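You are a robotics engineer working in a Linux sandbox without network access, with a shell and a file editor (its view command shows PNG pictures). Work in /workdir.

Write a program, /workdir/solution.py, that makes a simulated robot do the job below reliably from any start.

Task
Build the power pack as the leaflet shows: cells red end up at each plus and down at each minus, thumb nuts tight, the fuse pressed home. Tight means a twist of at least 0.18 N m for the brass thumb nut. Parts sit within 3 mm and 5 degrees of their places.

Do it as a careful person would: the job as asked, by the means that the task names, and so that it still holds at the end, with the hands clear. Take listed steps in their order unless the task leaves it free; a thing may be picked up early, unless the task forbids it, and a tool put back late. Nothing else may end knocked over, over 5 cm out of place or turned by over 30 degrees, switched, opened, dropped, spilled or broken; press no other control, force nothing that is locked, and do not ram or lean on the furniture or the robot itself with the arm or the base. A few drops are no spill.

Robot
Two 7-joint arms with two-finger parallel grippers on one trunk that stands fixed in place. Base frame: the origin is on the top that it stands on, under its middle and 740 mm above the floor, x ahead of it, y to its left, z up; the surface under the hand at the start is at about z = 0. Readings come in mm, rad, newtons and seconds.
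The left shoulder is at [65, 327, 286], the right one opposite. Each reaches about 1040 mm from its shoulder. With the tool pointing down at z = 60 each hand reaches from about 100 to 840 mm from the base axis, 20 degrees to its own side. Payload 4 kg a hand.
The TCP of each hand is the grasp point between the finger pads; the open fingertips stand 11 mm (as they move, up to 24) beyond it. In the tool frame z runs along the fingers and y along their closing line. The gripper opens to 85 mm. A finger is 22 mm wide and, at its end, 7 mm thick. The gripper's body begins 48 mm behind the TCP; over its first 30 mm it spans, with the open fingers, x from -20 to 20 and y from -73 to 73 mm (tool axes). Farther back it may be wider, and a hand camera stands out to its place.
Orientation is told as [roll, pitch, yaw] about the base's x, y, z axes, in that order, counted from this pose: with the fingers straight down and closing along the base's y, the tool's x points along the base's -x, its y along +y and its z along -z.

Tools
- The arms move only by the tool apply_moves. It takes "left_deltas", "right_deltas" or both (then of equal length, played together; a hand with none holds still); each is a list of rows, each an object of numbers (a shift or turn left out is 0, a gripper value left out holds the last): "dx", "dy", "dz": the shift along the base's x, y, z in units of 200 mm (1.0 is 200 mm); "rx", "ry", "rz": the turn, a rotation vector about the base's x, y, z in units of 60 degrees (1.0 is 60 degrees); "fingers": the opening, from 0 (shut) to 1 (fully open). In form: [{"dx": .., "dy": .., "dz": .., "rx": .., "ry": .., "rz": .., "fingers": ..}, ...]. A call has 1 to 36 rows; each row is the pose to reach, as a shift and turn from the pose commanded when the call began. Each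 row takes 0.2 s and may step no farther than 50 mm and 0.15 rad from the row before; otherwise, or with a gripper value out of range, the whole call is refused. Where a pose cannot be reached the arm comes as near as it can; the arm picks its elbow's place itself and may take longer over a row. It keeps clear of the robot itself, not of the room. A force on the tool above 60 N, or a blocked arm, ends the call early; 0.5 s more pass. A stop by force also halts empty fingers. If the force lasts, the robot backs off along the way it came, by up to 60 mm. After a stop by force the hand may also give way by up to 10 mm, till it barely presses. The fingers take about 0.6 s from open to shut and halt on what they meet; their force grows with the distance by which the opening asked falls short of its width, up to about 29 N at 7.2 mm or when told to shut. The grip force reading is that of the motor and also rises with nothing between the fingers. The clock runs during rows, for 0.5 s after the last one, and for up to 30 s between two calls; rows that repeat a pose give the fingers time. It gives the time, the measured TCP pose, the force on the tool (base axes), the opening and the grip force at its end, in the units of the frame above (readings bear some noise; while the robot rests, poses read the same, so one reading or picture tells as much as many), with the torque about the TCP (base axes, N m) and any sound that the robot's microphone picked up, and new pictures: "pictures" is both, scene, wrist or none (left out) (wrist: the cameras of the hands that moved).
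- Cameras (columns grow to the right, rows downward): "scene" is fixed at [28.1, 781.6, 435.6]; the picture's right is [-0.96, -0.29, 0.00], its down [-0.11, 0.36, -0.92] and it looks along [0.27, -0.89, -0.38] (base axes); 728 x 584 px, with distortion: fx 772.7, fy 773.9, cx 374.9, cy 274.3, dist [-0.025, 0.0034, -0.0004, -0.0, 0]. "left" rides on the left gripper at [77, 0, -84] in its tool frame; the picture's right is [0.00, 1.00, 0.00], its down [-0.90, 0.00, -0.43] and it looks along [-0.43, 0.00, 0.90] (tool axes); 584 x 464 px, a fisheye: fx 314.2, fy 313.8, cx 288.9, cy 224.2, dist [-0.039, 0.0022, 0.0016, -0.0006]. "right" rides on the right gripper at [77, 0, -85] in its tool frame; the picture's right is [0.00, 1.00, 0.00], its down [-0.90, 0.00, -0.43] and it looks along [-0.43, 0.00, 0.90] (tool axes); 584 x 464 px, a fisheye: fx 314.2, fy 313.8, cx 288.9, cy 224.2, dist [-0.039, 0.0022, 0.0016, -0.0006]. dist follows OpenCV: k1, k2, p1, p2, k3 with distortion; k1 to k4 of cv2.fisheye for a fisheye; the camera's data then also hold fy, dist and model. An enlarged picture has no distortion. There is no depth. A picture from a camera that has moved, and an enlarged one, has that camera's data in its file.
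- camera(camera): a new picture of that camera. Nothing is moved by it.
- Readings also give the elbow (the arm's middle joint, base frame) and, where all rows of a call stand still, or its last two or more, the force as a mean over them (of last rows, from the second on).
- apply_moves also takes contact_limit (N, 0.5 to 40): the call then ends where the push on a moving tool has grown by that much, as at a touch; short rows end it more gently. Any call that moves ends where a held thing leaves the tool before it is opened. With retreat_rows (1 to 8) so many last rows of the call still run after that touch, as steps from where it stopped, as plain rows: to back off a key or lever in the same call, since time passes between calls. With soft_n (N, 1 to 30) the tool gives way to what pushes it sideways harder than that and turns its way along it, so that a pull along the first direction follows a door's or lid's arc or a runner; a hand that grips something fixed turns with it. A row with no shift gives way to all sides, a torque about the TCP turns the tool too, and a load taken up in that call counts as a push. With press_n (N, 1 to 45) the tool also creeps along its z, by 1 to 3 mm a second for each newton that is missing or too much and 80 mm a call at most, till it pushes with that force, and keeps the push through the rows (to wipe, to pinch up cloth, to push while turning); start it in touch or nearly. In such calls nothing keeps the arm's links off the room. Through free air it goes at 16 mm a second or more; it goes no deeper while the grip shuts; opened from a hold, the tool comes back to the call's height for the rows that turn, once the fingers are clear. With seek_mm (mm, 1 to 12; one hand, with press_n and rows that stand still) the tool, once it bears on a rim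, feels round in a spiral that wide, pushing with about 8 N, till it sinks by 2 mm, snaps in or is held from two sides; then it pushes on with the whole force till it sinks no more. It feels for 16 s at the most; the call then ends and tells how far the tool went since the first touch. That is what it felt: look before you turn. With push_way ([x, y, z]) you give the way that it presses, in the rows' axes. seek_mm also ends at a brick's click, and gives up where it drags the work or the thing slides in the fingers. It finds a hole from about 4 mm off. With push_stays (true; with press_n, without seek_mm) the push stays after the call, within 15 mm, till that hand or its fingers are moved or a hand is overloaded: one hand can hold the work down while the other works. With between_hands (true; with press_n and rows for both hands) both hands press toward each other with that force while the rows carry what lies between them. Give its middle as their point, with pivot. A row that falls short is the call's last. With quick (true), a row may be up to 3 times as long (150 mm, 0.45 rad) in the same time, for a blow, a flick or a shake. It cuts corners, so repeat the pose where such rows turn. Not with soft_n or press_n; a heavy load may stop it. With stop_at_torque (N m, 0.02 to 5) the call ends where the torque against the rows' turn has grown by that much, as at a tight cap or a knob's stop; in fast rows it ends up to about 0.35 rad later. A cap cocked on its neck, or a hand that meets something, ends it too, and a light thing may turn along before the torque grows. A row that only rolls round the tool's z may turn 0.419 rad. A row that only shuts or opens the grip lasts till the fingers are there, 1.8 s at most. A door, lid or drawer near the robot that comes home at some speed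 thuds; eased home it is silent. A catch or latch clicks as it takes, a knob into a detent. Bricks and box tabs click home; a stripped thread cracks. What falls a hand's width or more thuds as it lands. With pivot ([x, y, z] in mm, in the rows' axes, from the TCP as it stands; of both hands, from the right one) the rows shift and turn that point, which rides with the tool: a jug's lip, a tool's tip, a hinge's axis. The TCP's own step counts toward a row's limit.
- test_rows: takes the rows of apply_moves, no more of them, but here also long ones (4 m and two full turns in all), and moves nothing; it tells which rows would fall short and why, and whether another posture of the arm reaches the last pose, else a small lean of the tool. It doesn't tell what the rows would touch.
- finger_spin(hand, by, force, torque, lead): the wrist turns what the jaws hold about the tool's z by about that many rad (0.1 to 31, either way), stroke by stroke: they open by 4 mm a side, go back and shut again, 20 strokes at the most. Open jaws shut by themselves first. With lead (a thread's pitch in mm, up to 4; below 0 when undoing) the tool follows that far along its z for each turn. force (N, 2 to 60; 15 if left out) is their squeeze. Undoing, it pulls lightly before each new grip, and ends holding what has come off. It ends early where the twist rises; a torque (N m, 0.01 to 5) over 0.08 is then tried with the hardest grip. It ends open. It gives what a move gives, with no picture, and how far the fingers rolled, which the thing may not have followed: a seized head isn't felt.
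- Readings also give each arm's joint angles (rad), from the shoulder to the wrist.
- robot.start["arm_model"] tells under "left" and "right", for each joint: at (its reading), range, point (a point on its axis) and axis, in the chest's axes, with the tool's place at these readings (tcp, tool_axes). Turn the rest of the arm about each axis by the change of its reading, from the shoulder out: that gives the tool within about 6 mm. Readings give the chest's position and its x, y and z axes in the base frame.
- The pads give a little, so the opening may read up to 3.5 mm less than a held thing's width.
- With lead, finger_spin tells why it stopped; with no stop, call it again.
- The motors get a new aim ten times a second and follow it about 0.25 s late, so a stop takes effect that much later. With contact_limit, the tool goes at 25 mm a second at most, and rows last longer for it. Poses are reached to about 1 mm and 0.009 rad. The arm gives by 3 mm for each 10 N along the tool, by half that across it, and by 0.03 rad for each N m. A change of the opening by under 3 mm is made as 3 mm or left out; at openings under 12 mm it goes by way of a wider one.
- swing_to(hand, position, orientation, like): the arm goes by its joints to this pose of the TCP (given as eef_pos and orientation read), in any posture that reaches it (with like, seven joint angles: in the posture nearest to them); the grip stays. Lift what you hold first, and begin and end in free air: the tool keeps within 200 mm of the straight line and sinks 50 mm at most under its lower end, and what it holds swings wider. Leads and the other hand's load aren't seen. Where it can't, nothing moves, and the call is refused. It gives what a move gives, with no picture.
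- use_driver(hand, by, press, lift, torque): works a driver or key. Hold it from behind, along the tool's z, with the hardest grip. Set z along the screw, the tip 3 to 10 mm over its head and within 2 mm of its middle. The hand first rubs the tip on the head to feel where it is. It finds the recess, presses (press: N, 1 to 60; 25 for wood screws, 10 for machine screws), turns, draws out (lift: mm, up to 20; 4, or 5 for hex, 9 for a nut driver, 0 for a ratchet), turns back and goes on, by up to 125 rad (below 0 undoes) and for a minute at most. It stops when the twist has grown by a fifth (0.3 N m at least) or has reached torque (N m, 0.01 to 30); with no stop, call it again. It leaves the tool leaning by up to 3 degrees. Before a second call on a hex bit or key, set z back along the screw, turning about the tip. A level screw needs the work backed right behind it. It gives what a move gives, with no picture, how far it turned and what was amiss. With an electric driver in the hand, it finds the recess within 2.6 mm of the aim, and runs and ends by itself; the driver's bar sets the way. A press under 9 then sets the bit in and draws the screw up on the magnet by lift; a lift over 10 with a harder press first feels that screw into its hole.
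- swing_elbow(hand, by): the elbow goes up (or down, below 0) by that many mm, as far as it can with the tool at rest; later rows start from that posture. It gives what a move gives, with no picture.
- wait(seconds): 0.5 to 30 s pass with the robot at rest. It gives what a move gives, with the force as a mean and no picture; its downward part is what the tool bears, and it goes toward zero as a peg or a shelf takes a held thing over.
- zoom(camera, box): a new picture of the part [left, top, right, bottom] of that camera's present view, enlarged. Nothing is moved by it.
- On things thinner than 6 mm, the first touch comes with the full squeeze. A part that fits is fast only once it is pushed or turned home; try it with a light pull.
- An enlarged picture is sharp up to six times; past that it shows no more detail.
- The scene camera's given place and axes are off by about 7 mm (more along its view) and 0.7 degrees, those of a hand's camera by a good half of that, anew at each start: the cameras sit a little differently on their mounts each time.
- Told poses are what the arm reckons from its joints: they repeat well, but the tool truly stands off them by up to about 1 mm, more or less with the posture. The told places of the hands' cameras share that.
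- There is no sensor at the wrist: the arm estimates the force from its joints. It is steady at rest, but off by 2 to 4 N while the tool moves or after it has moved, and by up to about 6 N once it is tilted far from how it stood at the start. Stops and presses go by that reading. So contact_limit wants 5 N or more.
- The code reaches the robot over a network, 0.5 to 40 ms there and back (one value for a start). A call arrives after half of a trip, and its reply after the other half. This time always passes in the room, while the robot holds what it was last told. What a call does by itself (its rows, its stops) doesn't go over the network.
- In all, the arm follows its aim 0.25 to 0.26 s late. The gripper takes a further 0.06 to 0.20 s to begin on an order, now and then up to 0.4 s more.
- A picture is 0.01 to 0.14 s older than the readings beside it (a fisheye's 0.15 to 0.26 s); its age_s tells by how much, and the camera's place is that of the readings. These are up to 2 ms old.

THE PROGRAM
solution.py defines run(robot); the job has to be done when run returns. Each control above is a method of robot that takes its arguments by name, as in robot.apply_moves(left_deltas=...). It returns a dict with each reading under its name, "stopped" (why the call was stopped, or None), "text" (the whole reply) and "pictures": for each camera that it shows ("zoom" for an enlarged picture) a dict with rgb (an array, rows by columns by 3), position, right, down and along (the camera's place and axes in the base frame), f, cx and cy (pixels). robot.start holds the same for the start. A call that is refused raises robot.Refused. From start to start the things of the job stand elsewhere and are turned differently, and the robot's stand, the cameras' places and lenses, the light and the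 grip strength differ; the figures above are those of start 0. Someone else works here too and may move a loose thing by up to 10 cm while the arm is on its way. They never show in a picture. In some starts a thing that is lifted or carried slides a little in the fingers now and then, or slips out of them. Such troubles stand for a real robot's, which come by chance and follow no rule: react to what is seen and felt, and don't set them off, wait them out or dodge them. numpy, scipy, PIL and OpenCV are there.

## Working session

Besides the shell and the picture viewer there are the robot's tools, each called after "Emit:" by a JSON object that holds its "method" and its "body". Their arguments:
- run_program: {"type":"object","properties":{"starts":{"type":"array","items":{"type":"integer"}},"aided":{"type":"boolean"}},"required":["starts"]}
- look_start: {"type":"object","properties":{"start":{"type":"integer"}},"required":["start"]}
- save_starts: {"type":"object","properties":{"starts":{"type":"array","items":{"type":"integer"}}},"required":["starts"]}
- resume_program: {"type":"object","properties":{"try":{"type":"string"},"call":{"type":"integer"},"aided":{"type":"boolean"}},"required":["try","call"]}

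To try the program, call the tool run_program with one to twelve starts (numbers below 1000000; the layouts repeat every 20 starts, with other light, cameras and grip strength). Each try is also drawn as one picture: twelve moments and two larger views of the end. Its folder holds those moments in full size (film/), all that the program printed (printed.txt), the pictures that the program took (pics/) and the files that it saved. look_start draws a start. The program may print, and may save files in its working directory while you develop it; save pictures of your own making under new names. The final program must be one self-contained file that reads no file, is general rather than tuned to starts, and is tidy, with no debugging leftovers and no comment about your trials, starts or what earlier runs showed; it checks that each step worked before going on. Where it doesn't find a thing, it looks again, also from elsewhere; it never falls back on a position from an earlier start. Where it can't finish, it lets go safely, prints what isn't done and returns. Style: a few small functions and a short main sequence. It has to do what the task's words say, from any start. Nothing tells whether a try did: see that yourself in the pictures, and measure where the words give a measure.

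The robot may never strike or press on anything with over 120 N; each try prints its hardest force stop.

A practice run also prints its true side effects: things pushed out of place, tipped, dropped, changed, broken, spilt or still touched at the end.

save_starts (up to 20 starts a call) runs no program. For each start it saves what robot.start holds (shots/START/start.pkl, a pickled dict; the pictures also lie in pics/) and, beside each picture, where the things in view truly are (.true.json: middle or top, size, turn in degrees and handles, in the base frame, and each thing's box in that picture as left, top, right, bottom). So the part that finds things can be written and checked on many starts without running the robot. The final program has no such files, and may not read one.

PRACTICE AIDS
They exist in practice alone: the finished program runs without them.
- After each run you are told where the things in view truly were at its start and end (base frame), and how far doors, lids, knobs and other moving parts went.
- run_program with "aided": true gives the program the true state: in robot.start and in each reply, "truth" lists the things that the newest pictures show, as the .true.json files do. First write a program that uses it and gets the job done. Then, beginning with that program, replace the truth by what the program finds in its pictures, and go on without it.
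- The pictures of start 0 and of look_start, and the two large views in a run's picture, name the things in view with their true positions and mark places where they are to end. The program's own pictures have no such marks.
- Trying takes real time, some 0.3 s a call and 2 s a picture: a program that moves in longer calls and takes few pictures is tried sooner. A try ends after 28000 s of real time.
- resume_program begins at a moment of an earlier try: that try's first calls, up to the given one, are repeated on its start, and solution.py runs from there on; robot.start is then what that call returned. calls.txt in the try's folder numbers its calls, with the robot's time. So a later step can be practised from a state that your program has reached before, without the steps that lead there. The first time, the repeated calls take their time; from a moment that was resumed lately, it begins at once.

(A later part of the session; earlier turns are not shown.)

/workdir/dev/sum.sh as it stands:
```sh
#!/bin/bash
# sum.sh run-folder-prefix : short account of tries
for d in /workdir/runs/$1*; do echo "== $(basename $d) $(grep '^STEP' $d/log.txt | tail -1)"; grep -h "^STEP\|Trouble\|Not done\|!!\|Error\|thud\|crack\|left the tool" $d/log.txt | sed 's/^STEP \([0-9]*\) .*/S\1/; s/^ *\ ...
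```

Emit:
{"method": "run_program", "body": {"starts": [57,56,49,45,40,41,42,43,47,50], "aided": true}}

```text
start 57: the program ran to its end; ended at 1147 s after 521 calls; force stops 0; side effects: none; picture: runs/030_start57/film.png
truly, at the start (base frame, mm): power pack chassis middle [241.0, 87.0, 45.0], turned -15.0 degrees; pack cell middle [141.0, 319.0, 9.0], turned 90.0 degrees; pack cell middle [260.0, 261.0, 41.0], turned -90.0 degrees; pack cell middle [310.0, 331.0, 41.0], turned -90.0 degrees; pack cell middle [310.0, 261.0, 41.0], turned -90.0 degrees; pack cell middle [360.0, 331.0, 41.0], turned -90.0 degrees; pack cell middle [360.0, 261.0, 41.0], turned -90.0 degrees; pack cell middle [410.0, 331.0, 41.0], turned -90.0 degrees; pack cell middle [410.0, 261.0, 41.0], turned -90.0 degrees; contact plate middle [424.0, -217.0, 28.0], turned -86.0 degrees; spacer tube middle [326.0, -173.0, 42.0], turned -86.0 degrees; spacer tube middle [333.0, -273.0, 42.0], turned -86.0 degrees; brass thumb nut middle [230.0, -145.0, 16.0], turned 42.0 degrees; brass thumb nut middle [248.0, -325.0, 16.0], turned 159.0 degrees; yellow fuse middle [220.0, -246.0, 13.0], turned 1.0 degrees; power pack leaflet middle [609.0, 17.0, 133.0], turned -90.0 degrees
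truly, at the end (base frame, mm): power pack chassis middle [239.0, 86.0, 45.0], turned -14.0 degrees; pack cell middle [403.0, 128.0, 9.0], turned 164.0 degrees; pack cell middle [222.0, 71.0, 40.0], turned 136.0 degrees; pack cell middle [272.0, 59.0, 40.0], turned 43.0 degrees; pack cell middle [231.0, 107.0, 40.0], turned -92.0 degrees; pack cell middle [248.0, 65.0, 40.0], turned 31.0 degrees; pack cell middle [207.0, 111.0, 40.0], turned 29.0 degrees; pack cell middle [256.0, 100.0, 40.0], turned -144.0 degrees; pack cell middle [198.0, 77.0, 40.0], turned -161.0 degrees; contact plate middle [424.0, -217.0, 28.0], turned -86.0 degrees; spacer tube middle [326.0, -173.0, 42.0], turned -86.0 degrees; spacer tube middle [333.0, -273.0, 42.0], turned -86.0 degrees; brass thumb nut middle [230.0, -145.0, 16.0], turned 42.0 degrees; brass thumb nut middle [248.0, -325.0, 16.0], turned 159.0 degrees; yellow fuse middle [220.0, -246.0, 13.0], turned 1.0 degrees; blue work shirt middle [296.0, 691.0, 41.0], its own corners (two of the hem, then the upper outer ends) [[340.0, 826.0, 2.0], [314.0, 690.0, 1.0], [220.0, 776.0, 3.0], [374.0, 760.0, 1.0]], the middle of its top edge [288.0, 552.0, 9.0], 13% lying open

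start 56: the program ran to its end; ended at 1328 s after 643 calls; force stops 0; side effects: none; picture: runs/030_start56/film.png
truly, at the start (base frame, mm): power pack chassis middle [167.0, -31.0, 45.0], turned -137.0 degrees; pack cell middle [202.0, 295.0, 41.0], turned -86.0 degrees; pack cell middle [207.0, 225.0, 41.0], turned -86.0 degrees; pack cell middle [252.0, 298.0, 41.0], turned -86.0 degrees; pack cell middle [257.0, 228.0, 41.0], turned -86.0 degrees; pack cell middle [302.0, 301.0, 41.0], turned -86.0 degrees; pack cell middle [307.0, 231.0, 41.0], turned -86.0 degrees; pack cell middle [352.0, 304.0, 41.0], turned -86.0 degrees; pack cell middle [357.0, 234.0, 41.0], turned -86.0 degrees; contact plate middle [372.0, -283.0, 28.0], turned -87.0 degrees; spacer tube middle [275.0, -238.0, 42.0], turned -87.0 degrees; spacer tube middle [280.0, -338.0, 42.0], turned -87.0 degrees; brass thumb nut middle [146.0, -237.0, 16.0], turned -64.0 degrees; brass thumb nut middle [192.0, -337.0, 16.0], turned 74.0 degrees; yellow fuse middle [147.0, -290.0, 13.0], turned -142.0 degrees; power pack leaflet middle [551.0, -3.0, 133.0], turned -90.0 degrees
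truly, at the end (base frame, mm): power pack chassis middle [165.0, -35.0, 45.0], turned -139.0 degrees; pack cell middle [205.0, -24.0, 40.0], turned -104.0 degrees; pack cell middle [125.0, -45.0, 40.0], turned -104.0 degrees; pack cell middle [149.0, -73.0, 40.0], turned -78.0 degrees; pack cell middle [186.0, -40.0, 40.0], turned -91.0 degrees; pack cell middle [144.0, -29.0, 40.0], turned 94.0 degrees; pack cell middle [167.0, -56.0, 40.0], turned -90.0 degrees; pack cell middle [163.0, -13.0, 40.0], turned 118.0 degrees; pack cell middle [181.0, 3.0, 40.0], turned -117.0 degrees; contact plate middle [164.0, -35.0, 81.0], turned 41.0 degrees; spacer tube middle [216.0, 11.0, 38.0], turned -95.0 degrees; brass thumb nut middle [216.0, 10.0, 84.0], turned -104.0 degrees; brass thumb nut middle [114.0, -80.0, 84.0], turned 51.0 degrees; yellow fuse middle [163.0, -35.0, 93.0], turned -139.0 degrees; blue work shirt middle [246.0, 640.0, 41.0], its own corners (two of the hem, then the upper outer ends) [[290.0, 776.0, 2.0], [264.0, 640.0, 1.0], [170.0, 726.0, 3.0], [324.0, 710.0, 1.0]], the middle of its top edge [238.0, 502.0, 9.0], 13% lying open

start 49: the program ran to its end; ended at 1378 s after 692 calls; force stops 0; side effects: none; picture: runs/030_start49/film.png
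truly, at the start (base frame, mm): power pack chassis middle [304.0, 20.0, 45.0], turned 34.0 degrees; pack cell middle [262.0, 306.0, 41.0], turned -94.0 degrees; pack cell middle [257.0, 236.0, 41.0], turned -94.0 degrees; pack cell middle [312.0, 302.0, 41.0], turned -94.0 degrees; pack cell middle [307.0, 233.0, 41.0], turned -94.0 degrees; pack cell middle [362.0, 299.0, 41.0], turned -94.0 degrees; pack cell middle [357.0, 229.0, 41.0], turned -94.0 degrees; pack cell middle [412.0, 295.0, 41.0], turned -94.0 degrees; pack cell middle [460.0, 206.0, 41.0], turned 32.0 degrees; contact plate middle [408.0, -265.0, 28.0], turned -89.0 degrees; spacer tube middle [312.0, -217.0, 42.0], turned -89.0 degrees; spacer tube middle [314.0, -317.0, 42.0], turned -89.0 degrees; brass thumb nut middle [210.0, -223.0, 16.0], turned -61.0 degrees; brass thumb nut middle [196.0, -366.0, 16.0], turned 27.0 degrees; yellow fuse middle [190.0, -263.0, 13.0], turned 29.0 degrees; power pack leaflet middle [610.0, -10.0, 133.0], turned -90.0 degrees
truly, at the end (base frame, mm): power pack chassis middle [305.0, 18.0, 45.0], turned 33.0 degrees; pack cell middle [306.0, 40.0, 40.0], turned -90.0 degrees; pack cell middle [326.0, 54.0, 40.0], turned -88.0 degrees; pack cell middle [285.0, 27.0, 40.0], turned -88.0 degrees; pack cell middle [264.0, 13.0, 40.0], turned 60.0 degrees; contact plate middle [305.0, 18.0, 81.0], turned 33.0 degrees; spacer tube middle [247.0, -19.0, 38.0], turned -89.0 degrees; spacer tube middle [362.0, 55.0, 38.0], turned -117.0 degrees; brass thumb nut middle [361.0, 56.0, 84.0], turned -94.0 degrees; brass thumb nut middle [248.0, -19.0, 84.0], turned -22.0 degrees; yellow fuse middle [305.0, 18.0, 93.0], turned -148.0 degrees; blue work shirt middle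 [296.0, 641.0, 41.0], its own corners (two of the hem, then the upper outer ends) [[340.0, 776.0, 2.0], [314.0, 640.0, 1.0], [220.0, 726.0, 3.0], [374.0, 710.0, 1.0]], the middle of its top edge [288.0, 502.0, 9.0], 13% lying open

start 45: the program ran to its end; ended at 1334 s after 658 calls; force stops 0; side effects: none; picture: runs/030_start45/film.png
truly, at the start (base frame, mm): power pack chassis middle [329.0, -46.0, 45.0], turned 77.0 degrees; pack cell middle [256.0, 238.0, 41.0], turned -92.0 degrees; pack cell middle [254.0, 168.0, 41.0], turned -92.0 degrees; pack cell middle [306.0, 237.0, 41.0], turned -92.0 degrees; pack cell middle [304.0, 167.0, 41.0], turned -92.0 degrees; pack cell middle [356.0, 236.0, 41.0], turned -92.0 degrees; pack cell middle [354.0, 166.0, 41.0], turned -92.0 degrees; pack cell middle [406.0, 234.0, 41.0], turned -92.0 degrees; pack cell middle [469.0, 142.0, 41.0], turned -90.0 degrees; contact plate middle [429.0, -295.0, 28.0], turned -88.0 degrees; spacer tube middle [332.0, -249.0, 42.0], turned -88.0 degrees; spacer tube middle [336.0, -349.0, 42.0], turned -88.0 degrees; brass thumb nut middle [242.0, -232.0, 16.0], turned -88.0 degrees; brass thumb nut middle [197.0, -360.0, 16.0], turned 21.0 degrees; yellow fuse middle [232.0, -271.0, 13.0], turned -164.0 degrees; power pack leaflet middle [616.0, -79.0, 133.0], turned -90.0 degrees
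truly, at the end (base frame, mm): power pack chassis middle [334.0, -42.0, 45.0], turned 73.0 degrees; pack cell middle [320.0, -25.0, 40.0], turned -93.0 degrees; pack cell middle [328.0, -1.0, 40.0], turned -139.0 degrees; pack cell middle [313.0, -49.0, 40.0], turned -137.0 degrees; pack cell middle [305.0, -73.0, 40.0], turned -48.0 degrees; contact plate middle [334.0, -41.0, 81.0], turned 72.0 degrees; spacer tube middle [354.0, 23.0, 38.0], turned -91.0 degrees; brass thumb nut middle [314.0, -107.0, 84.0], turned -133.0 degrees; brass thumb nut middle [353.0, 23.0, 84.0], turned -30.0 degrees; yellow fuse middle [334.0, -41.0, 93.0], turned -107.0 degrees; blue work shirt middle [296.0, 591.0, 41.0], its own corners (two of the hem, then the upper outer ends) [[340.0, 726.0, 2.0], [314.0, 590.0, 1.0], [220.0, 676.0, 3.0], [374.0, 660.0, 1.0]], the middle of its top edge [288.0, 452.0, 9.0], 13% lying open

start 40: the program ran to its end; ended at 1418 s after 675 calls; force stops 0; side effects: none; picture: runs/030_start40/film.png
truly, at the start (base frame, mm): power pack chassis middle [226.0, 34.0, 45.0], turned -150.0 degrees; pack cell middle [258.0, 332.0, 41.0], turned -92.0 degrees; pack cell middle [256.0, 262.0, 41.0], turned -92.0 degrees; pack cell middle [308.0, 330.0, 41.0], turned -92.0 degrees; pack cell middle [306.0, 260.0, 41.0], turned -92.0 degrees; pack cell middle [358.0, 329.0, 41.0], turned -92.0 degrees; pack cell middle [356.0, 259.0, 41.0], turned -92.0 degrees; pack cell middle [408.0, 327.0, 41.0], turned -92.0 degrees; pack cell middle [406.0, 257.0, 41.0], turned -92.0 degrees; contact plate middle [422.0, -225.0, 28.0], turned -93.0 degrees; spacer tube middle [329.0, -171.0, 42.0], turned -93.0 degrees; spacer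 tube middle [324.0, -271.0, 42.0], turned -93.0 degrees; brass thumb nut middle [195.0, -127.0, 16.0], turned 7.0 degrees; brass thumb nut middle [196.0, -320.0, 16.0], turned -49.0 degrees; yellow fuse middle [235.0, -265.0, 13.0], turned -18.0 degrees; pack cells board middle [332.0, 294.0, 12.0], turned -92.0 degrees
truly, at the end (base frame, mm): power pack chassis middle [224.0, 34.0, 45.0], turned -153.0 degrees; pack cell middle [205.0, 45.0, 40.0], turned -92.0 degrees; pack cell middle [226.0, 56.0, 40.0], turned -5.0 degrees; pack cell middle [198.0, 1.0, 40.0], turned -80.0 degrees; pack cell middle [182.0, 33.0, 40.0], turned -110.0 degrees; pack cell middle [220.0, 12.0, 40.0], turned -127.0 degrees; pack cell middle [249.0, 67.0, 40.0], turned -138.0 degrees; contact plate middle [223.0, 34.0, 81.0], turned -154.0 degrees; spacer tube middle [284.0, 65.0, 38.0], turned -95.0 degrees; brass thumb nut middle [163.0, 3.0, 84.0], turned -26.0 degrees; brass thumb nut middle [284.0, 64.0, 84.0], turned -93.0 degrees; yellow fuse middle [223.0, 34.0, 93.0], turned -154.0 degrees; blue work shirt middle [296.0, 690.0, 41.0], its own corners (two of the hem, then the upper outer ends) [[340.0, 826.0, 2.0], [314.0, 690.0, 1.0], [220.0, 776.0, 3.0], [374.0, 760.0, 1.0]], the middle of its top edge [288.0, 552.0, 9.0], 13% lying open

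start 41: the program ran to its end; ended at 1362 s after 653 calls; force stops 0; side effects: none; picture: runs/030_start41/film.png
truly, at the start (base frame, mm): power pack chassis middle [274.0, -62.0, 45.0], turned -48.0 degrees; pack cell middle [205.0, 240.0, 41.0], turned -113.0 degrees; pack cell middle [254.0, 174.0, 41.0], turned -89.0 degrees; pack cell middle [303.0, 245.0, 41.0], turned -89.0 degrees; pack cell middle [304.0, 175.0, 41.0], turned -89.0 degrees; pack cell middle [353.0, 246.0, 41.0], turned -89.0 degrees; pack cell middle [354.0, 176.0, 41.0], turned -89.0 degrees; pack cell middle [403.0, 247.0, 41.0], turned -89.0 degrees; pack cell middle [456.0, 164.0, 41.0], turned 24.0 degrees; contact plate middle [430.0, -316.0, 28.0], turned -90.0 degrees; spacer tube middle [335.0, -266.0, 42.0], turned -90.0 degrees; spacer tube middle [335.0, -366.0, 42.0], turned -90.0 degrees; brass thumb nut middle [247.0, -213.0, 16.0], turned 113.0 degrees; brass thumb nut middle [199.0, -394.0, 16.0], turned 137.0 degrees; yellow fuse middle [208.0, -312.0, 13.0], turned -55.0 degrees; power pack leaflet middle [610.0, -60.0, 133.0], turned -90.0 degrees
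truly, at the end (base frame, mm): power pack chassis middle [276.0, -65.0, 45.0], turned -51.0 degrees; pack cell middle [270.0, -86.0, 40.0], turned -120.0 degrees; pack cell middle [314.0, -83.0, 40.0], turned -94.0 degrees; pack cell middle [286.0, -106.0, 40.0], turned -93.0 degrees; pack cell middle [283.0, -44.0, 40.0], turned -96.0 degrees; pack cell middle [268.0, -25.0, 40.0], turned -127.0 degrees; pack cell middle [298.0, -64.0, 40.0], turned -20.0 degrees; pack cell middle [254.0, -67.0, 40.0], turned -153.0 degrees; pack cell middle [239.0, -47.0, 40.0], turned 18.0 degrees; contact plate middle [277.0, -66.0, 81.0], turned -52.0 degrees; brass thumb nut middle [234.0, -12.0, 84.0], turned -51.0 degrees; brass thumb nut middle [319.0, -118.0, 84.0], turned 106.0 degrees; yellow fuse middle [277.0, -67.0, 93.0], turned -52.0 degrees; blue work shirt middle [296.0, 591.0, 41.0], its own corners (two of the hem, then the upper outer ends) [[340.0, 726.0, 2.0], [314.0, 590.0, 1.0], [220.0, 676.0, 3.0], [374.0, 660.0, 1.0]], the middle of its top edge [288.0, 452.0, 9.0], 13% lying open

start 42: the program ran to its end; ended at 1033 s after 717 calls; force stops 0; side effects: none; picture: runs/030_start42/film.png
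truly, at the start (base frame, mm): power pack chassis middle [270.0, -74.0, 45.0], turned -135.0 degrees; pack cell middle [265.0, 243.0, 41.0], turned -92.0 degrees; pack cell middle [262.0, 173.0, 41.0], turned -92.0 degrees; pack cell middle [315.0, 241.0, 41.0], turned -92.0 degrees; pack cell middle [312.0, 171.0, 41.0], turned -92.0 degrees; pack cell middle [364.0, 239.0, 41.0], turned -92.0 degrees; pack cell middle [362.0, 169.0, 41.0], turned -92.0 degrees; pack cell middle [414.0, 237.0, 41.0], turned -92.0 degrees; pack cell middle [412.0, 167.0, 41.0], turned -92.0 degrees; contact plate middle [431.0, -331.0, 28.0], turned -94.0 degrees; spacer tube middle [339.0, -275.0, 42.0], turned -94.0 degrees; spacer tube middle [333.0, -375.0, 42.0], turned -94.0 degrees; brass thumb nut middle [252.0, -215.0, 16.0], turned 25.0 degrees; brass thumb nut middle [191.0, -425.0, 16.0], turned 104.0 degrees; yellow fuse middle [206.0, -272.0, 13.0], turned -44.0 degrees; power pack leaflet middle [610.0, -22.0, 133.0], turned -91.0 degrees
truly, at the end (base frame, mm): power pack chassis middle [270.0, -73.0, 45.0], turned -135.0 degrees; pack cell middle [265.0, -52.0, 40.0], turned 180.0 degrees; pack cell middle [248.0, -70.0, 40.0], turned -89.0 degrees; pack cell middle [230.0, -87.0, 40.0], turned -92.0 degrees; pack cell middle [283.0, -34.0, 40.0], turned -124.0 degrees; contact plate middle [270.0, -73.0, 81.0], turned -135.0 degrees; spacer tube middle [317.0, -25.0, 38.0], turned 10.0 degrees; brass thumb nut middle [317.0, -25.0, 84.0], turned -19.0 degrees; brass thumb nut middle [201.0, -414.0, 12.0], turned 154.0 degrees; yellow fuse middle [152.0, -294.0, 5.0], turned -117.0 degrees; blue work shirt middle [296.0, 590.0, 41.0], its own corners (two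 of the hem, then the upper outer ends) [[340.0, 726.0, 2.0], [314.0, 590.0, 1.0], [220.0, 676.0, 3.0], [374.0, 660.0, 1.0]], the middle of its top edge [288.0, 452.0, 9.0], 13% lying open

start 43: the program ran to its end; ended at 1634 s after 831 calls; force stops 0; side effects: none; picture: runs/030_start43/film.png
truly, at the start (base frame, mm): power pack chassis middle [389.0, -32.0, 45.0], turned -155.0 degrees; pack cell middle [253.0, 297.0, 41.0], turned -86.0 degrees; pack cell middle [258.0, 227.0, 41.0], turned -86.0 degrees; pack cell middle [303.0, 300.0, 41.0], turned -86.0 degrees; pack cell middle [308.0, 231.0, 41.0], turned -86.0 degrees; pack cell middle [353.0, 304.0, 41.0], turned -86.0 degrees; pack cell middle [358.0, 234.0, 41.0], turned -86.0 degrees; pack cell middle [403.0, 308.0, 41.0], turned -86.0 degrees; pack cell middle [393.0, 260.0, 41.0], turned -42.0 degrees; contact plate middle [432.0, -272.0, 28.0], turned -91.0 degrees; spacer tube middle [337.0, -221.0, 42.0], turned -91.0 degrees; spacer tube middle [336.0, -321.0, 42.0], turned -91.0 degrees; brass thumb nut middle [240.0, -221.0, 16.0], turned -177.0 degrees; brass thumb nut middle [226.0, -358.0, 16.0], turned -162.0 degrees; yellow fuse middle [233.0, -301.0, 13.0], turned -40.0 degrees; pack parts board middle [337.0, -271.0, 14.0], turned -91.0 degrees
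truly, at the end (base frame, mm): power pack chassis middle [243.0, -34.0, 45.0], turned 107.0 degrees; pack cell middle [222.0, -27.0, 40.0], turned 176.0 degrees; pack cell middle [264.0, -41.0, 40.0], turned 107.0 degrees; pack cell middle [215.0, -3.0, 40.0], turned -174.0 degrees; pack cell middle [229.0, -51.0, 40.0], turned 167.0 degrees; pack cell middle [237.0, -75.0, 40.0], turned -175.0 degrees; pack cell middle [271.0, -65.0, 40.0], turned -174.0 degrees; pack cell middle [249.0, 7.0, 40.0], turned 118.0 degrees; pack cell middle [257.0, -17.0, 40.0], turned 180.0 degrees; contact plate middle [243.0, -34.0, 81.0], turned 106.0 degrees; spacer tube middle [223.0, 31.0, 38.0], turned 67.0 degrees; brass thumb nut middle [263.0, -99.0, 84.0], turned 59.0 degrees; brass thumb nut middle [223.0, 31.0, 84.0], turned 84.0 degrees; yellow fuse middle [243.0, -34.0, 93.0], turned -74.0 degrees; blue work shirt middle [296.0, 641.0, 41.0], its own corners (two of the hem, then the upper outer ends) [[340.0, 776.0, 2.0], [314.0, 640.0, 1.0], [220.0, 726.0, 3.0], [374.0, 710.0, 1.0]], the middle of its top edge [288.0, 502.0, 9.0], 13% lying open

start 47: the program ran to its end; ended at 1466 s after 711 calls; force stops 0; side effects: none; picture: runs/030_start47/film.png
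truly, at the start (base frame, mm): power pack chassis middle [228.0, -96.0, 45.0], turned 173.0 degrees; pack cell middle [192.0, 222.0, 41.0], turned -139.0 degrees; pack cell middle [256.0, 155.0, 41.0], turned -87.0 degrees; pack cell middle [302.0, 228.0, 41.0], turned -87.0 degrees; pack cell middle [306.0, 158.0, 41.0], turned -87.0 degrees; pack cell middle [352.0, 230.0, 41.0], turned -87.0 degrees; pack cell middle [356.0, 160.0, 41.0], turned -87.0 degrees; pack cell middle [402.0, 232.0, 41.0], turned -87.0 degrees; pack cell middle [406.0, 162.0, 41.0], turned -87.0 degrees; contact plate middle [430.0, -316.0, 28.0], turned -90.0 degrees; spacer tube middle [335.0, -266.0, 42.0], turned -90.0 degrees; spacer tube middle [335.0, -366.0, 42.0], turned -90.0 degrees; brass thumb nut middle [232.0, -276.0, 16.0], turned -24.0 degrees; brass thumb nut middle [229.0, -415.0, 16.0], turned -23.0 degrees; yellow fuse middle [202.0, -323.0, 13.0], turned 123.0 degrees; power pack leaflet middle [598.0, -46.0, 133.0], turned -90.0 degrees
truly, at the end (base frame, mm): power pack chassis middle [229.0, -97.0, 45.0], turned 171.0 degrees; pack cell middle [214.0, -113.0, 40.0], turned -146.0 degrees; pack cell middle [194.0, -74.0, 40.0], turned -96.0 degrees; pack cell middle [239.0, -117.0, 40.0], turned -96.0 degrees; pack cell middle [189.0, -109.0, 40.0], turned 83.0 degrees; pack cell middle [219.0, -78.0, 40.0], turned -96.0 degrees; pack cell middle [263.0, -121.0, 40.0], turned -55.0 degrees; pack cell middle [244.0, -81.0, 40.0], turned -51.0 degrees; pack cell middle [268.0, -85.0, 40.0], turned -130.0 degrees; contact plate middle [228.0, -97.0, 81.0], turned 171.0 degrees; spacer tube middle [297.0, -107.0, 38.0], turned 20.0 degrees; spacer tube middle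 [162.0, -87.0, 38.0], turned -44.0 degrees; brass thumb nut middle [296.0, -107.0, 84.0], turned -76.0 degrees; brass thumb nut middle [162.0, -87.0, 84.0], turned -52.0 degrees; yellow fuse middle [228.0, -97.0, 93.0], turned -11.0 degrees; blue work shirt middle [296.0, 591.0, 41.0], its own corners (two of the hem, then the upper outer ends) [[340.0, 726.0, 2.0], [314.0, 590.0, 1.0], [220.0, 676.0, 3.0], [374.0, 660.0, 1.0]], the middle of its top edge [288.0, 452.0, 9.0], 13% lying open

start 50: the program ran to its end; ended at 1396 s after 693 calls; force stops 0; side effects: none; picture: runs/030_start50/film.png
truly, at the start (base frame, mm): power pack chassis middle [219.0, -20.0, 45.0], turned 63.0 degrees; pack cell middle [251.0, 285.0, 41.0], turned -87.0 degrees; pack cell middle [255.0, 216.0, 41.0], turned -87.0 degrees; pack cell middle [301.0, 288.0, 41.0], turned -87.0 degrees; pack cell middle [305.0, 218.0, 41.0], turned -87.0 degrees; pack cell middle [351.0, 291.0, 41.0], turned -87.0 degrees; pack cell middle [355.0, 221.0, 41.0], turned -87.0 degrees; pack cell middle [401.0, 293.0, 41.0], turned -87.0 degrees; pack cell middle [404.0, 223.0, 41.0], turned -87.0 degrees; contact plate middle [430.0, -266.0, 28.0], turned -90.0 degrees; spacer tube middle [335.0, -216.0, 42.0], turned -90.0 degrees; spacer tube middle [335.0, -316.0, 42.0], turned -90.0 degrees; brass thumb nut middle [191.0, -172.0, 16.0], turned 114.0 degrees; brass thumb nut middle [205.0, -362.0, 16.0], turned 9.0 degrees; yellow fuse middle [197.0, -254.0, 13.0], turned -90.0 degrees; power pack leaflet middle [607.0, 50.0, 133.0], turned -92.0 degrees
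truly, at the end (base frame, mm): power pack chassis middle [218.0, -22.0, 45.0], turned 61.0 degrees; pack cell middle [208.0, -3.0, 40.0], turned -86.0 degrees; pack cell middle [252.0, 2.0, 40.0], turned 32.0 degrees; pack cell middle [220.0, 20.0, 40.0], turned -85.0 degrees; pack cell middle [195.0, -24.0, 40.0], turned -129.0 degrees; pack cell middle [215.0, -64.0, 40.0], turned -102.0 degrees; pack cell middle [240.0, -20.0, 40.0], turned -68.0 degrees; pack cell middle [227.0, -42.0, 40.0], turned 164.0 degrees; pack cell middle [183.0, -46.0, 40.0], turned 4.0 degrees; contact plate middle [218.0, -21.0, 81.0], turned -120.0 degrees; spacer tube middle [251.0, 37.0, 38.0], turned -90.0 degrees; spacer tube middle [185.0, -81.0, 38.0], turned -77.0 degrees; brass thumb nut middle [251.0, 37.0, 84.0], turned 88.0 degrees; brass thumb nut middle [185.0, -82.0, 84.0], turned -31.0 degrees; yellow fuse middle [218.0, -22.0, 93.0], turned -120.0 degrees; blue work shirt middle [296.0, 640.0, 41.0], its own corners (two of the hem, then the upper outer ends) [[340.0, 776.0, 2.0], [314.0, 640.0, 1.0], [220.0, 726.0, 3.0], [374.0, 710.0, 1.0]], the middle of its top edge [288.0, 502.0, 9.0], 13% lying open
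```

```bash
cd /workdir; dev/sum.sh 030 130
```

```text
== 030_start40 STEP 18 clear_away  real 1548
S16: the fuse was not lifted.
== 030_start41 STEP 18 clear_away  real 1506
S9: the spacer tube is not where it was.
== 030_start42 STEP 13 clear_away  real 1073
2 S12: the thumb nut was not lifted.
2 S12: the thumb nut is not in its seat.
S12: the thumb nut is not in the fingers as it was.
S12: #551 805.1 stopped in row 1 (left hand): the held thing left the tool
3 S12: the thumb nut is not in its seat.
S13: Not done: a thumb nut; tightening it; a thumb nut; tightening it; the fuse; pressing it home
== 030_start43 STEP 18 clear_away  real 1831
S1: #74 154.0 stopped in row 7 (left hand): the held thing left the tool
S1: the left hand did not get there: stopped in row 7 (left hand): the held thing left the tool
7 S16: the fuse does not snap in.
== 030_start45 STEP 18 clear_away  real 1531
S14: the thumb nut does not go in.
S16: the fingers met something on the way to the fuse.
== 030_start47 STEP 18 clear_away  real 1533
S14: the thumb nut was not lifted.
S16: the fuse does not snap in.
S17: the left hand did not get there: out of reach.
== 030_start49 STEP 18 clear_away  real 1482
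S12: the thumb nut was not lifted.
S16: the fingers met something on the way to the fuse.
== 030_start50 STEP 18 clear_away  real 1560
4 S16: the fuse does not snap in.
== 030_start56 STEP 18 clear_away  real 1444
S16: the fuse does not snap in.
== 030_start57 STEP 9 clear_away  real 1591
2 S2: the cell does not go in.
3 S8: the cell is not where it was.
S8: no cell is within reach.
2 S8: the cell is not where it was.
S8: the cell is not in the fingers as it was.
S8: the cell is not where it was.
S9: Not done: a cell at minus; a spacer tube; a spacer tube; the contact plate; a thumb nut; tightening it; a thumb nut; tightening it
```

```bash
cd /workdir && grep -n "chassis s=" runs/030_start43/log.txt | awk '{print $1,$2,$3,$4,$5,$6,$7}' | cut -c1-90 | awk 'NR<16 || NR%6==0' | head -40; grep -n "contact plate s=" runs/030_start43/log.txt | cut -c1-140 | awk 'NR%3==0' | head -30
```

```text
6: fit1 chassis s=0.89 at[388.79 -27.78 4.37]
8: fit2 chassis s=0.88 at[392.95 -27.94 4.16]
11: fit3 chassis s=0.80 at[388.03 -30.22 -0.49]
14: fit4 chassis s=0.85 at[390.81 -30.73 -0.51]
17: fit5 chassis s=0.88 at[390.76 -31.16 0.33]
21: fit6 chassis s=0.34 at[387.27 -31.91 2.71]
22: fit7 chassis s=0.43 at[400.13 -33.19 3.21]
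23: fit8 chassis s=0.13 at[398.84 -23.08 2.99]
24: fit9 chassis s=0.34 at[384.87 -26.73 2.72]
25: fit10 chassis s=0.33 at[386.33 -29.89 2.72]
26: fit11 chassis s=0.85 at[390.05 -38.02 2.83]
28: fit12 chassis s=0.95 at[392.44 -36.11 1.36]
31: fit13 chassis s=0.92 at[389.08 -36.66 0.38]
34: fit14 chassis s=0.96 at[389.5 -34.81 -0.48]
37: fit15 chassis s=0.97 at[389.82 -34.52 -0.31]
124: fit48 chassis s=0.94 at[389.53 -34.85 0.24]
237: fit102 chassis s=0.98 at[389.38 -33.77 1.36]
360: fit167 chassis s=0.89 at[390.84 -31.1 0.26]
473: fit221 chassis s=0.95 at[390.63 -31.47 0.78]
482:  fit225 contact plate s=0.97 at[ 434.19 -271.61   24.2 ] d[ 0.   -0.02 -0.02] turn[ 0.1 -0.1 -0. ] z[-0. -0.  1.]
502:  fit229 contact plate s=0.90 at[391.6  -31.63  77.35] d[ 0.82 -0.27  0.29] turn[-0.1  0.2  0. ] z[-0.  0.  1.]
536:  fit244 contact plate s=0.90 at[391.43 -31.26  77.37] d[ 0.9   0.05 -0.08] turn[ 0.1 -0.   0.1] z[-0.  0.  1.]
643:  fit260 contact plate s=0.88 at[394.62 -27.1   77.49] d[0.61 0.4  0.27] turn[ 0.3  0.2 -0.1] z[0. 0. 1.]
732:  fit266 contact plate s=0.91 at[394.93 -27.36  77.05] d[ 0.32  0.07 -0.17] turn[ 0.1 -0.1 -0.8] z[-0. -0.  1.]
841:  fit326 contact plate s=0.41 at[400.43 -26.39  77.54] d[ 1.   -6.83  0.49] turn[-0. -0. -0.] z[-0. -0.  1.]
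844:  fit329 contact plate s=0.71 at[393.27 -28.86  77.68] d[2.84 6.29 0.63] turn[ 0.1 -0.1  0. ] z[-0. -0.  1.]
865:  fit344 contact plate s=0.78 at[393.09 -29.32  77.84] d[-0.81  0.62 -0.02] turn[-0.3 -0.2  0.1] z[-0. -0.  1.]
903:  fit371 contact plate s=0.94 at[393.57 -29.99  78.07] d[ 0.39 -1.03  0.15] turn[-0.3 -0.1  0.1] z[ 0.   -0.01  1.  ]
937:  fit388 contact plate s=0.71 at[393.1  -28.74  77.74] d[-4.97 -6.54 -0.34] turn[-0.  -0.1  0.1] z[ 0.   -0.01  1.  ]
940:  fit391 contact plate s=0.71 at[393.1  -28.74  77.73] d[ 4.03  9.04 -0.34] turn[-0.  -0.1  0.1] z[ 0.   -0.01  1.  ]
961:  fit406 contact plate s=0.75 at[393.04 -29.    77.85] d[-0.66  1.   -0.15] turn[-0.2 -0.2  0.2] z[-0.   -0.01  1.  ]
994:  fit428 contact plate s=0.01 at[393.46 -30.06  78.01] d[ 0.48 -1.21  0.29] turn[ 0.  -0.  -2.3] z[ 0.   -0.01  1.  ]
997:  fit431 contact plate s=0.03 at[383.55 -23.03  77.73] d[-4.93 -1.97  0.01] turn[ 0. -0. -4.] z[ 0.   -0.01  1.  ]
1000:  fit434 contact plate s=0.03 at[397.62 -34.31  77.28] d[ 0.14  2.34 -0.44] turn[-0. -0. -3.] z[ 0.   -0.01  1.  ]
1003:  fit437 contact plate s=0.11 at[397.26 -64.35  70.92] d[ 6.76 -8.15 -5.88] turn[ 0.3 -0.1 -2.9] z[-0.   -0.01  1.  ]
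1006:  fit440 contact plate s=0.04 at[379.07 -68.43  78.14] d[-2.43  3.36  1.34] turn[-0.   0.   1.4] z[0. 0. 1.]
1009:  fit443 contact plate s=0.06 at[350.67 -85.11  76.24] d[ 3.67 -1.11 -0.56] turn[ 0.  -0.  -2.9] z[-0. -0.  1.]
1012:  fit446 contact plate s=0.13 at[324.63 -81.42  77.46] d[-4.37  2.58  0.66] turn[ 0.  -0.   2.2] z[-0. -0.  1.]
1015:  fit449 contact plate s=0.10 at[296.84  30.03  77.5 ] d[ 2.84 -1.97  0.7 ] turn[-0.  0. -3.] z[0. 0. 1.]
1018:  fit452 contact plate s=0.05 at[288.2   38.07  75.54] d[-1.3  -1.72 -1.26] turn[-0.  -0.   5.3] z[-0.  0.  1.]
1021:  fit455 contact plate s=0.06 at[299.74  25.38  75.49] d[ 1.24  1.17 -1.31] turn[ 0.  -0.  -1.3] z[-0. -0.  1.]
1024:  fit458 contact plate s=0.15 at[175.65 -84.69  81.92] d[ 1.15 -0.49  5.12] turn[-0.1  0.1 -3. ] z[0. 0. 1.]
1027:  fit461 contact plate s=0.18 at[166.07 -97.33  71.53] d[ 0.57  2.46 -5.27] turn[ 0.  -0.  -2.9] z[-0. -0.  1.]
1031:  fit464 contact plate s=0.00 at[401.98 -28.85  77.72] d[0. 0. 0.] turn[0. 0. 0.] z[ 0.   -0.01  1.  ]
1034:  fit467 contact plate s=0.00 at[383.98 -28.85  77.72] d[0. 0. 0.] turn[0. 0. 0.] z[ 0.   -0.01  1.  ]
1037:  fit470 contact plate s=0.00 at[ 162.  -112.    76.8] d[0. 0. 0.] turn[0. 0. 0.] z[0. 0. 1.]
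1040:  fit473 contact plate s=0.00 at[ 157.5  -104.21   76.8 ] d[0. 0. 0.] turn[0. 0. 0.] z[0. 0. 1.]
1043:  fit476 contact plate s=0.00 at[ 166.5  -119.79   76.8 ] d[0. 0. 0.] turn[0. 0. 0.] z[0. 0. 1.]
1046:  fit479 contact plate s=0.00 at[150.5  -48.21  76.8 ] d[0. 0. 0.] turn[0. 0. 0.] z[0. 0. 1.]
```

```bash
cd /workdir && awk '/^STEP 16/,/^STEP 17/' runs/030_start50/log.txt | grep -v "test_rows" | cut -c1-230 | head -70
```

```text
STEP 16 plug_fuse  real 1354
SAVED step16 at call 568
  PLAN fuse [ 190.   -252.5    12.25] [218.03 -22.7   97.74] None 0.1s
  PLAN fuse [ 190.   -252.5    12.25] [ 260.   -200.      8.25] ('left', 12.38, 'lean', 0, 0) 4.6s
  #570 1221.6 l apply n20  p[ 190.1 -251.8  133.5] o[ -0.1   0.  180. ] F[ 0.6  0.8 -0.8] M[-0.07 -0.01 -0.08] w38.0/0.1 q[ 1.3  0.8 -0.   1.2  0.   1.2 -1.4]
  fit253 fuse s=0.41 at[ 194.21 -255.82   27.31] d[ 0.21 -1.32 -0.29] turn[ 0.  -0.   0.4] z[-0. -0.  1.]
  fit254 fuse s=0.41 at[ 194.53 -255.82   28.07] d[-2.47 -1.32  0.47] turn[ 0.  -0.   0.4] z[-0. -0.  1.]
  fit255 fuse s=0.45 at[ 193.04 -255.22   24.57] d[-2.46 -3.32 -3.03] turn[0.  0.  0.4] z[ 0. -0.  1.]
  fit256 fuse s=0.44 at[ 193.86 -255.6    26.5 ] d[ 1.36 -3.7  -1.1 ] turn[0.  0.  0.4] z[ 0. -0.  1.]
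  fit257 fuse s=0.55 at[ 194.06 -256.53   26.94] d[ 3.06 -2.03 -0.66] turn[ 0.  -0.   0.4] z[-0. -0.  1.]
  fit258 fuse s=0.45 at[ 194.11 -255.89   27.08] d[ 1.61  1.21 -0.52] turn[ 0.  -0.   0.4] z[-0. -0.  1.]
  fit259 fuse s=0.53 at[ 194.6  -256.62   28.23] d[-0.9   0.48  0.63] turn[ 0.  -0.   0.4] z[-0. -0.  1.]
  fit260 fuse s=0.53 at[ 194.34 -256.57   27.6 ] d[ 0.03 -0.05  0.  ] turn[ 0. -0.  0.] z[-0. -0.  1.]
  fit261 fuse s=0.61 at[ 193.96 -256.01   26.82] d[-0.1   0.52 -0.12] turn[ 4.   0.3 -1.7] z[ 0.   -0.07  1.  ]
  fit262 fuse s=0.62 at[ 194.01 -254.25   27.06] d[ 0.01  0.25 -0.54] turn[-5.2  0.5  2.5] z[0.01 0.09 1.  ]
  fit263 fuse s=0.83 at[ 191.71 -255.2    13.05] d[ 1.71 -0.7   0.8 ] turn[0.  0.  0.2] z[-1. -0.  0.]
  fit264 fuse s=0.90 at[ 191.39 -255.2    12.25] d[-0.03  0.    0.  ] turn[ 0.  -0.  -0.1] z[-1. -0.  0.]
  fit265 fuse s=0.82 at[ 191.58 -255.19   12.83] d[-0.13  0.01 -0.21] turn[ 0.2 -3.3 -0. ] z[-1.   -0.   -0.06]
  PLAN fuse [ 191.39 -255.2    12.25] [218.03 -22.7   97.74] None 0.1s
  PLAN fuse [ 191.39 -255.2    12.25] [ 260.   -200.      8.25] ('left', 11.88, 'lean', 0, 0) 4.9s
  #574 1232.5 l apply n1  p[ 190.4 -252.2  134.2] o[  0.    0.  179.9] F[ 1.2 -0.1 -1.6] M[ 0.08  0.11 -0.03] w40.8/0.0 q[ 1.3  0.8 -0.   1.2  0.   1.2 -1.4]
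  #575 1233.5 l apply n2  p[ 191.4 -255.4  134. ] o[   0.     0.  -179.6] F[ 0.2  0.5 -2.7] M[-0.06  0.02  0.01] w40.8/0.2 q[ 1.3  0.8 -0.   1.1  0.   1.2 -1.4]
  #576 1234.6 l apply n3  p[ 191.8 -255.8   53.4] o[   0.     0.  -179.6] F[-1.1 -2.6  0. ] M[ 0.38 -0.14  0.08] w40.8/0.2 q[ 1.3  0.9 -0.   1.2  0.   1.  -1.4]
  #577 1236.0 l apply n3 {'contact_limit': 7} p[ 191.1 -255.4   32.5] o[   0.     0.  -179.6] F[-0.9 -0.2 -1.4] M[ 0.03 -0.01  0.  ] w40.8/0.1 q[ 1.3  1.  -0.   1.2  0.   0.9 -1.4]
  FEEL left -0.1
  #578 1236.9 l apply n1  p[ 191.1 -255.4   32.8] o[   0.     0.  -179.6] F[-1.  -0.4 -0.8] M[ 0.07 -0.01  0.02] w29.1/38.9 q[ 1.3  1.  -0.   1.2  0.   0.9 -1.4]
  #579 1239.0 l apply n8  p[ 191.1 -254.8  137.8] o[   0.1    0.  -179.6] F[ 0.3 -0.3 -2.4] M[ 0.01  0.14 -0.01] w29.1/38.9 q[ 1.3  0.8 -0.   1.1  0.   1.2 -1.4]
  fit266 fuse s=0.69 at[ 191.66 -255.94  117.78] d[ 0.25  1.1  -0.53] turn[-0.   0.1 -0. ] z[-1. -0. -0.]
  #582 1253.5 l apply n26  p[ 260.7 -201.    41.7] o[ 0.2 -0.1 15.3] F[ 0.7  1.2 -0.5] M[-0.2   0.18  0.1 ] w29.1/38.8 q[ 0.9  1.  -0.7  1.4  0.7  1.   1.2]
  #583 1254.8 l apply n3 {'contact_limit': 6} p[ 261.2 -200.6   34.8] o[ 0.2 -0.1 15.3] F[ 1.2  0.8 -0.5] M[0.   0.16 0.04] w29.1/39.0 q[ 0.9  1.  -0.7  1.4  0.7  1.   1.2] stopped in row 3 (left hand): F changed by as much as was
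  #584 1255.8 l apply n2 {'contact_limit': 6} p[ 261.3 -201.    34.8] o[ 0.2 -0.1 15.3] F[ 0.5  0.7 -1.4] M[-0.06  0.01 -0.01] w29.1/39.0 q[ 0.9  1.  -0.7  1.4  0.7  1.   1.2] stopped in row 2 (left hand): F changed by as much as 
  FEEL left 14.5
  #585 1256.7 l apply n1  p[ 261.3 -201.    34.7] o[ 0.2 -0.1 15.3] F[ 0.2  0.4 -1.9] M[-0.05  0.01 -0.01] w38.0/0.0 q[ 0.9  1.  -0.7  1.4  0.7  1.   1.2]
  #586 1258.8 l apply n8  p[ 260.8 -200.8  140.1] o[-0.2 -0.1 15.2] F[-0.1 -1.9 -3.1] M[0.2  0.03 0.01] w38.0/0.0 q[ 0.9  0.9 -0.7  1.3  0.6  1.2  1.3]
  PLAN fuse [ 260.5  -200.01   14.78] [218.03 -22.7   97.74] ('left', 11.44, 'lean', 50, 40) 0.7s
  #588 1261.6 l apply n10  p[ 319.4 -183.9   75.7] o[ 0.  50.1 15.6] F[ 1.5 -0.4 -1. ] M[-0.13  0.41  0.15] w38.0/0.1 q[ 0.4  1.4 -1.   0.9  0.2  1.5  1.9]
  fit267 fuse s=0.64 at[ 257.89 -202.36   14.39] d[-0.61 -0.35 -0.34] turn[-0.   0.   0.8] z[ 0.96  0.27 -0.  ]
  fit268 fuse s=0.87 at[ 259.86 -201.81   13.67] d[-1.64  0.2  -1.06] turn[-0.   0.   0.7] z[ 0.96  0.27 -0.  ]
  fit269 fuse s=0.87 at[ 259.29 -202.04   12.25] d[ 0.02 -0.06  0.  ] turn[ 0.  0. -0.] z[ 0.96  0.27 -0.  ]
  fit270 fuse s=0.94 at[ 259.98 -201.78   13.78] d[0.12 0.03 0.12] turn[-1.6  5.4  0. ] z[ 0.96  0.27 -0.1 ]
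  fit271 fuse s=0.49 at[ 265.55 -201.97   30.07] d[ 1.05 -1.96 -0.01] turn[0.  0.  0.9] z[ 0. -0.  1.]
  fit272 fuse s=0.37 at[ 266.1  -201.91   31.14] d[-1.4  -1.9   1.06] turn[ 0.  -0.   0.9] z[-0. -0.  1.]
  fit273 fuse s=0.32 at[ 264.95 -198.22   30.93] d[-1.05 -0.8   0.85] turn[ 0.  -0.   0.7] z[-0. -0.  1.]
  fit274 fuse s=0.43 at[ 264.49 -198.43   29.96] d[ 1.49 -1.02 -0.12] turn[0.  0.  0.7] z[ 0. -0.  1.]
  fit275 fuse s=0.45 at[ 264.13 -198.61   29.2 ] d[ 2.63  1.4  -0.88] turn[0.  0.  0.8] z[ 0. -0.  1.]
  fit276 fuse s=0.51 at[ 265.27 -202.01   29.53] d[ 2.27  0.6  -0.55] turn[0.  0.  0.8] z[ 0. -0.  1.]
  fit277 fuse s=0.49 at[ 265.74 -201.95   30.43] d[-0.27  0.66  0.35] turn[0.  0.  0.9] z[ 0. -0.  1.]
  fit278 fuse s=0.53 at[ 264.28 -202.13   27.6 ] d[-0.16  0.15  0.  ] turn[0. 0. 0.] z[ 0. -0.  1.]
  fit279 fuse s=0.60 at[ 265.07 -201.45   29.51] d[-0.2   0.56 -0.01] turn[ 4.2  1.4 -2.2] z[ 0.02 -0.07  1.  ]
  fit280 fuse s=0.59 at[ 264.72 -199.06   29.88] d[ 0.22  0.95 -0.2 ] turn[-5.4 -2.2  3.6] z[-0.04  0.09  0.99]
  PLAN fuse [ 259.29 -202.04   12.25] [218.03 -22.7   97.74] ('left', 11.0, 'lean', 50, 40) 0.8s
  #592 1264.5 l apply n1  p[ 319.9 -183.9   76. ] o[-0.1 50.  15.2] F[ 0.  -0.8 -0.7] M[-0.02  0.17  0.06] w40.8/0.0 q[ 0.4  1.4 -1.   0.9  0.2  1.5  1.9]
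  #593 1265.9 l apply n4  p[ 319.4 -184.7   75.2] o[-0.4 50.  15.5] F[-1.  -0.1 -1. ] M[-0.11  0.05  0.21] w40.8/0.1 q[ 0.4  1.4 -1.   0.9  0.2  1.4  1.9]
  #594 1266.6 l apply n1  p[ 294.7 -192.    53.4] o[-0.4 50.  15.5] F[-0.1 -0.3 -0.2] M[0.04 0.09 0.09] w40.8/0.0 q[ 0.4  1.4 -1.   1.   0.2  1.4  1.9]
  #595 1268.5 l apply n4 {'contact_limit': 7} p[ 271.5 -198.3   32.4] o[-0.4 50.  15.6] F[-0.7 -0.7  1.4] M[-0.01 -0.12  0.13] w40.8/0.0 q[ 0.5  1.4 -1.   1.   0.2  1.3  1.8]
  FEEL left -0.4
  #596 1269.5 l apply n1  p[ 271.6 -198.4   32.5] o[-0.4 50.  15.6] F[-0.6 -0.8  1.3] M[ 0.   -0.1   0.12] w29.1/38.9 q[ 0.5  1.4 -1.   1.   0.2  1.3  1.8]
  #597 1271.6 l apply n8  p[ 271.9 -198.6  138.5] o[-0.5 49.9 15.6] F[ 0.1  0.7 -1.6] M[-0.12  0.28  0.09] w29.1/39.0 q[ 0.4  1.3 -1.1  1.   0.2  1.4  1.8]
  fit281 fuse s=0.61 at[ 259.79 -202.34  117.62] d[-0.54 -0.16  0.3 ] turn[ 0.2 -0.3 -0.1] z[0.96 0.27 0.01]
  fit282 fuse s=0.73 at[ 259.55 -202.66  116.33] d[-1.33 -0.4   1.37] turn[ 0.1 -3.3 -0.1] z[0.96 0.27 0.06]
  fit283 fuse s=0.21 at[ 255.23 -204.05  121.11] d[-0.75 -0.57  1.77] turn[ 0.  -0.8 -0. ] z[0.96 0.27 0.02]
  fit284 fuse s=0.36 at[ 254.47 -204.17  115.25] d[-1.73 -0.45  0.93] turn[-0.   2.7 -0. ] z[ 0.96  0.27 -0.05]
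  fit285 fuse s=0.68 at[ 259.44 -202.71  115.85] d[ 1.39 -0.41 -3.43] turn[ 0.  -3.8 -0.1] z[0.96 0.27 0.07]
  fit286 fuse s=0.27 at[ 266.84 -200.68  114.11] d[-1.88 -0.49 -2.97] turn[0.  0.6 0. ] z[ 0.96  0.27 -0.01]
  fit287 fuse s=0.27 at[ 266.93 -200.66  114.59] d[-4.57 -0.49  1.84] turn[0.  0.1 0. ] z[0.96 0.27 0.  ]
  fit288 fuse s=0.68 at[ 260.45 -202.52  120.26] d[-1.9  -0.54  3.35] turn[ 0.1  4.5 -0.1] z[ 0.96  0.27 -0.08]
  fit289 fuse s=0.66 at[ 260.44 -202.53  120.18] d[-2.45 -0.54 -2.62] turn[ 0.1 -3.7 -0.1] z[ 0.96  0.27 -0.08]
  fit290 fuse s=0.68 at[ 259.36 -202.73  115.63] d[ 1.6  -0.41  3.32] turn[ 0.   0.8 -0. ] z[0.95 0.27 0.14]
  fit291 fuse s=0.28 at[ 252.49 -203.87  123.36] d[1.57 0.34 1.16] turn[-0.   0.5  0. ] z[ 0.92  0.26 -0.3 ]
  fit292 fuse s=0.27 at[ 265.05 -201.14  115.28] d[ 0.63 -0.44  0.85] turn[-0.   1.5  0. ] z[0.93 0.26 0.27]
```

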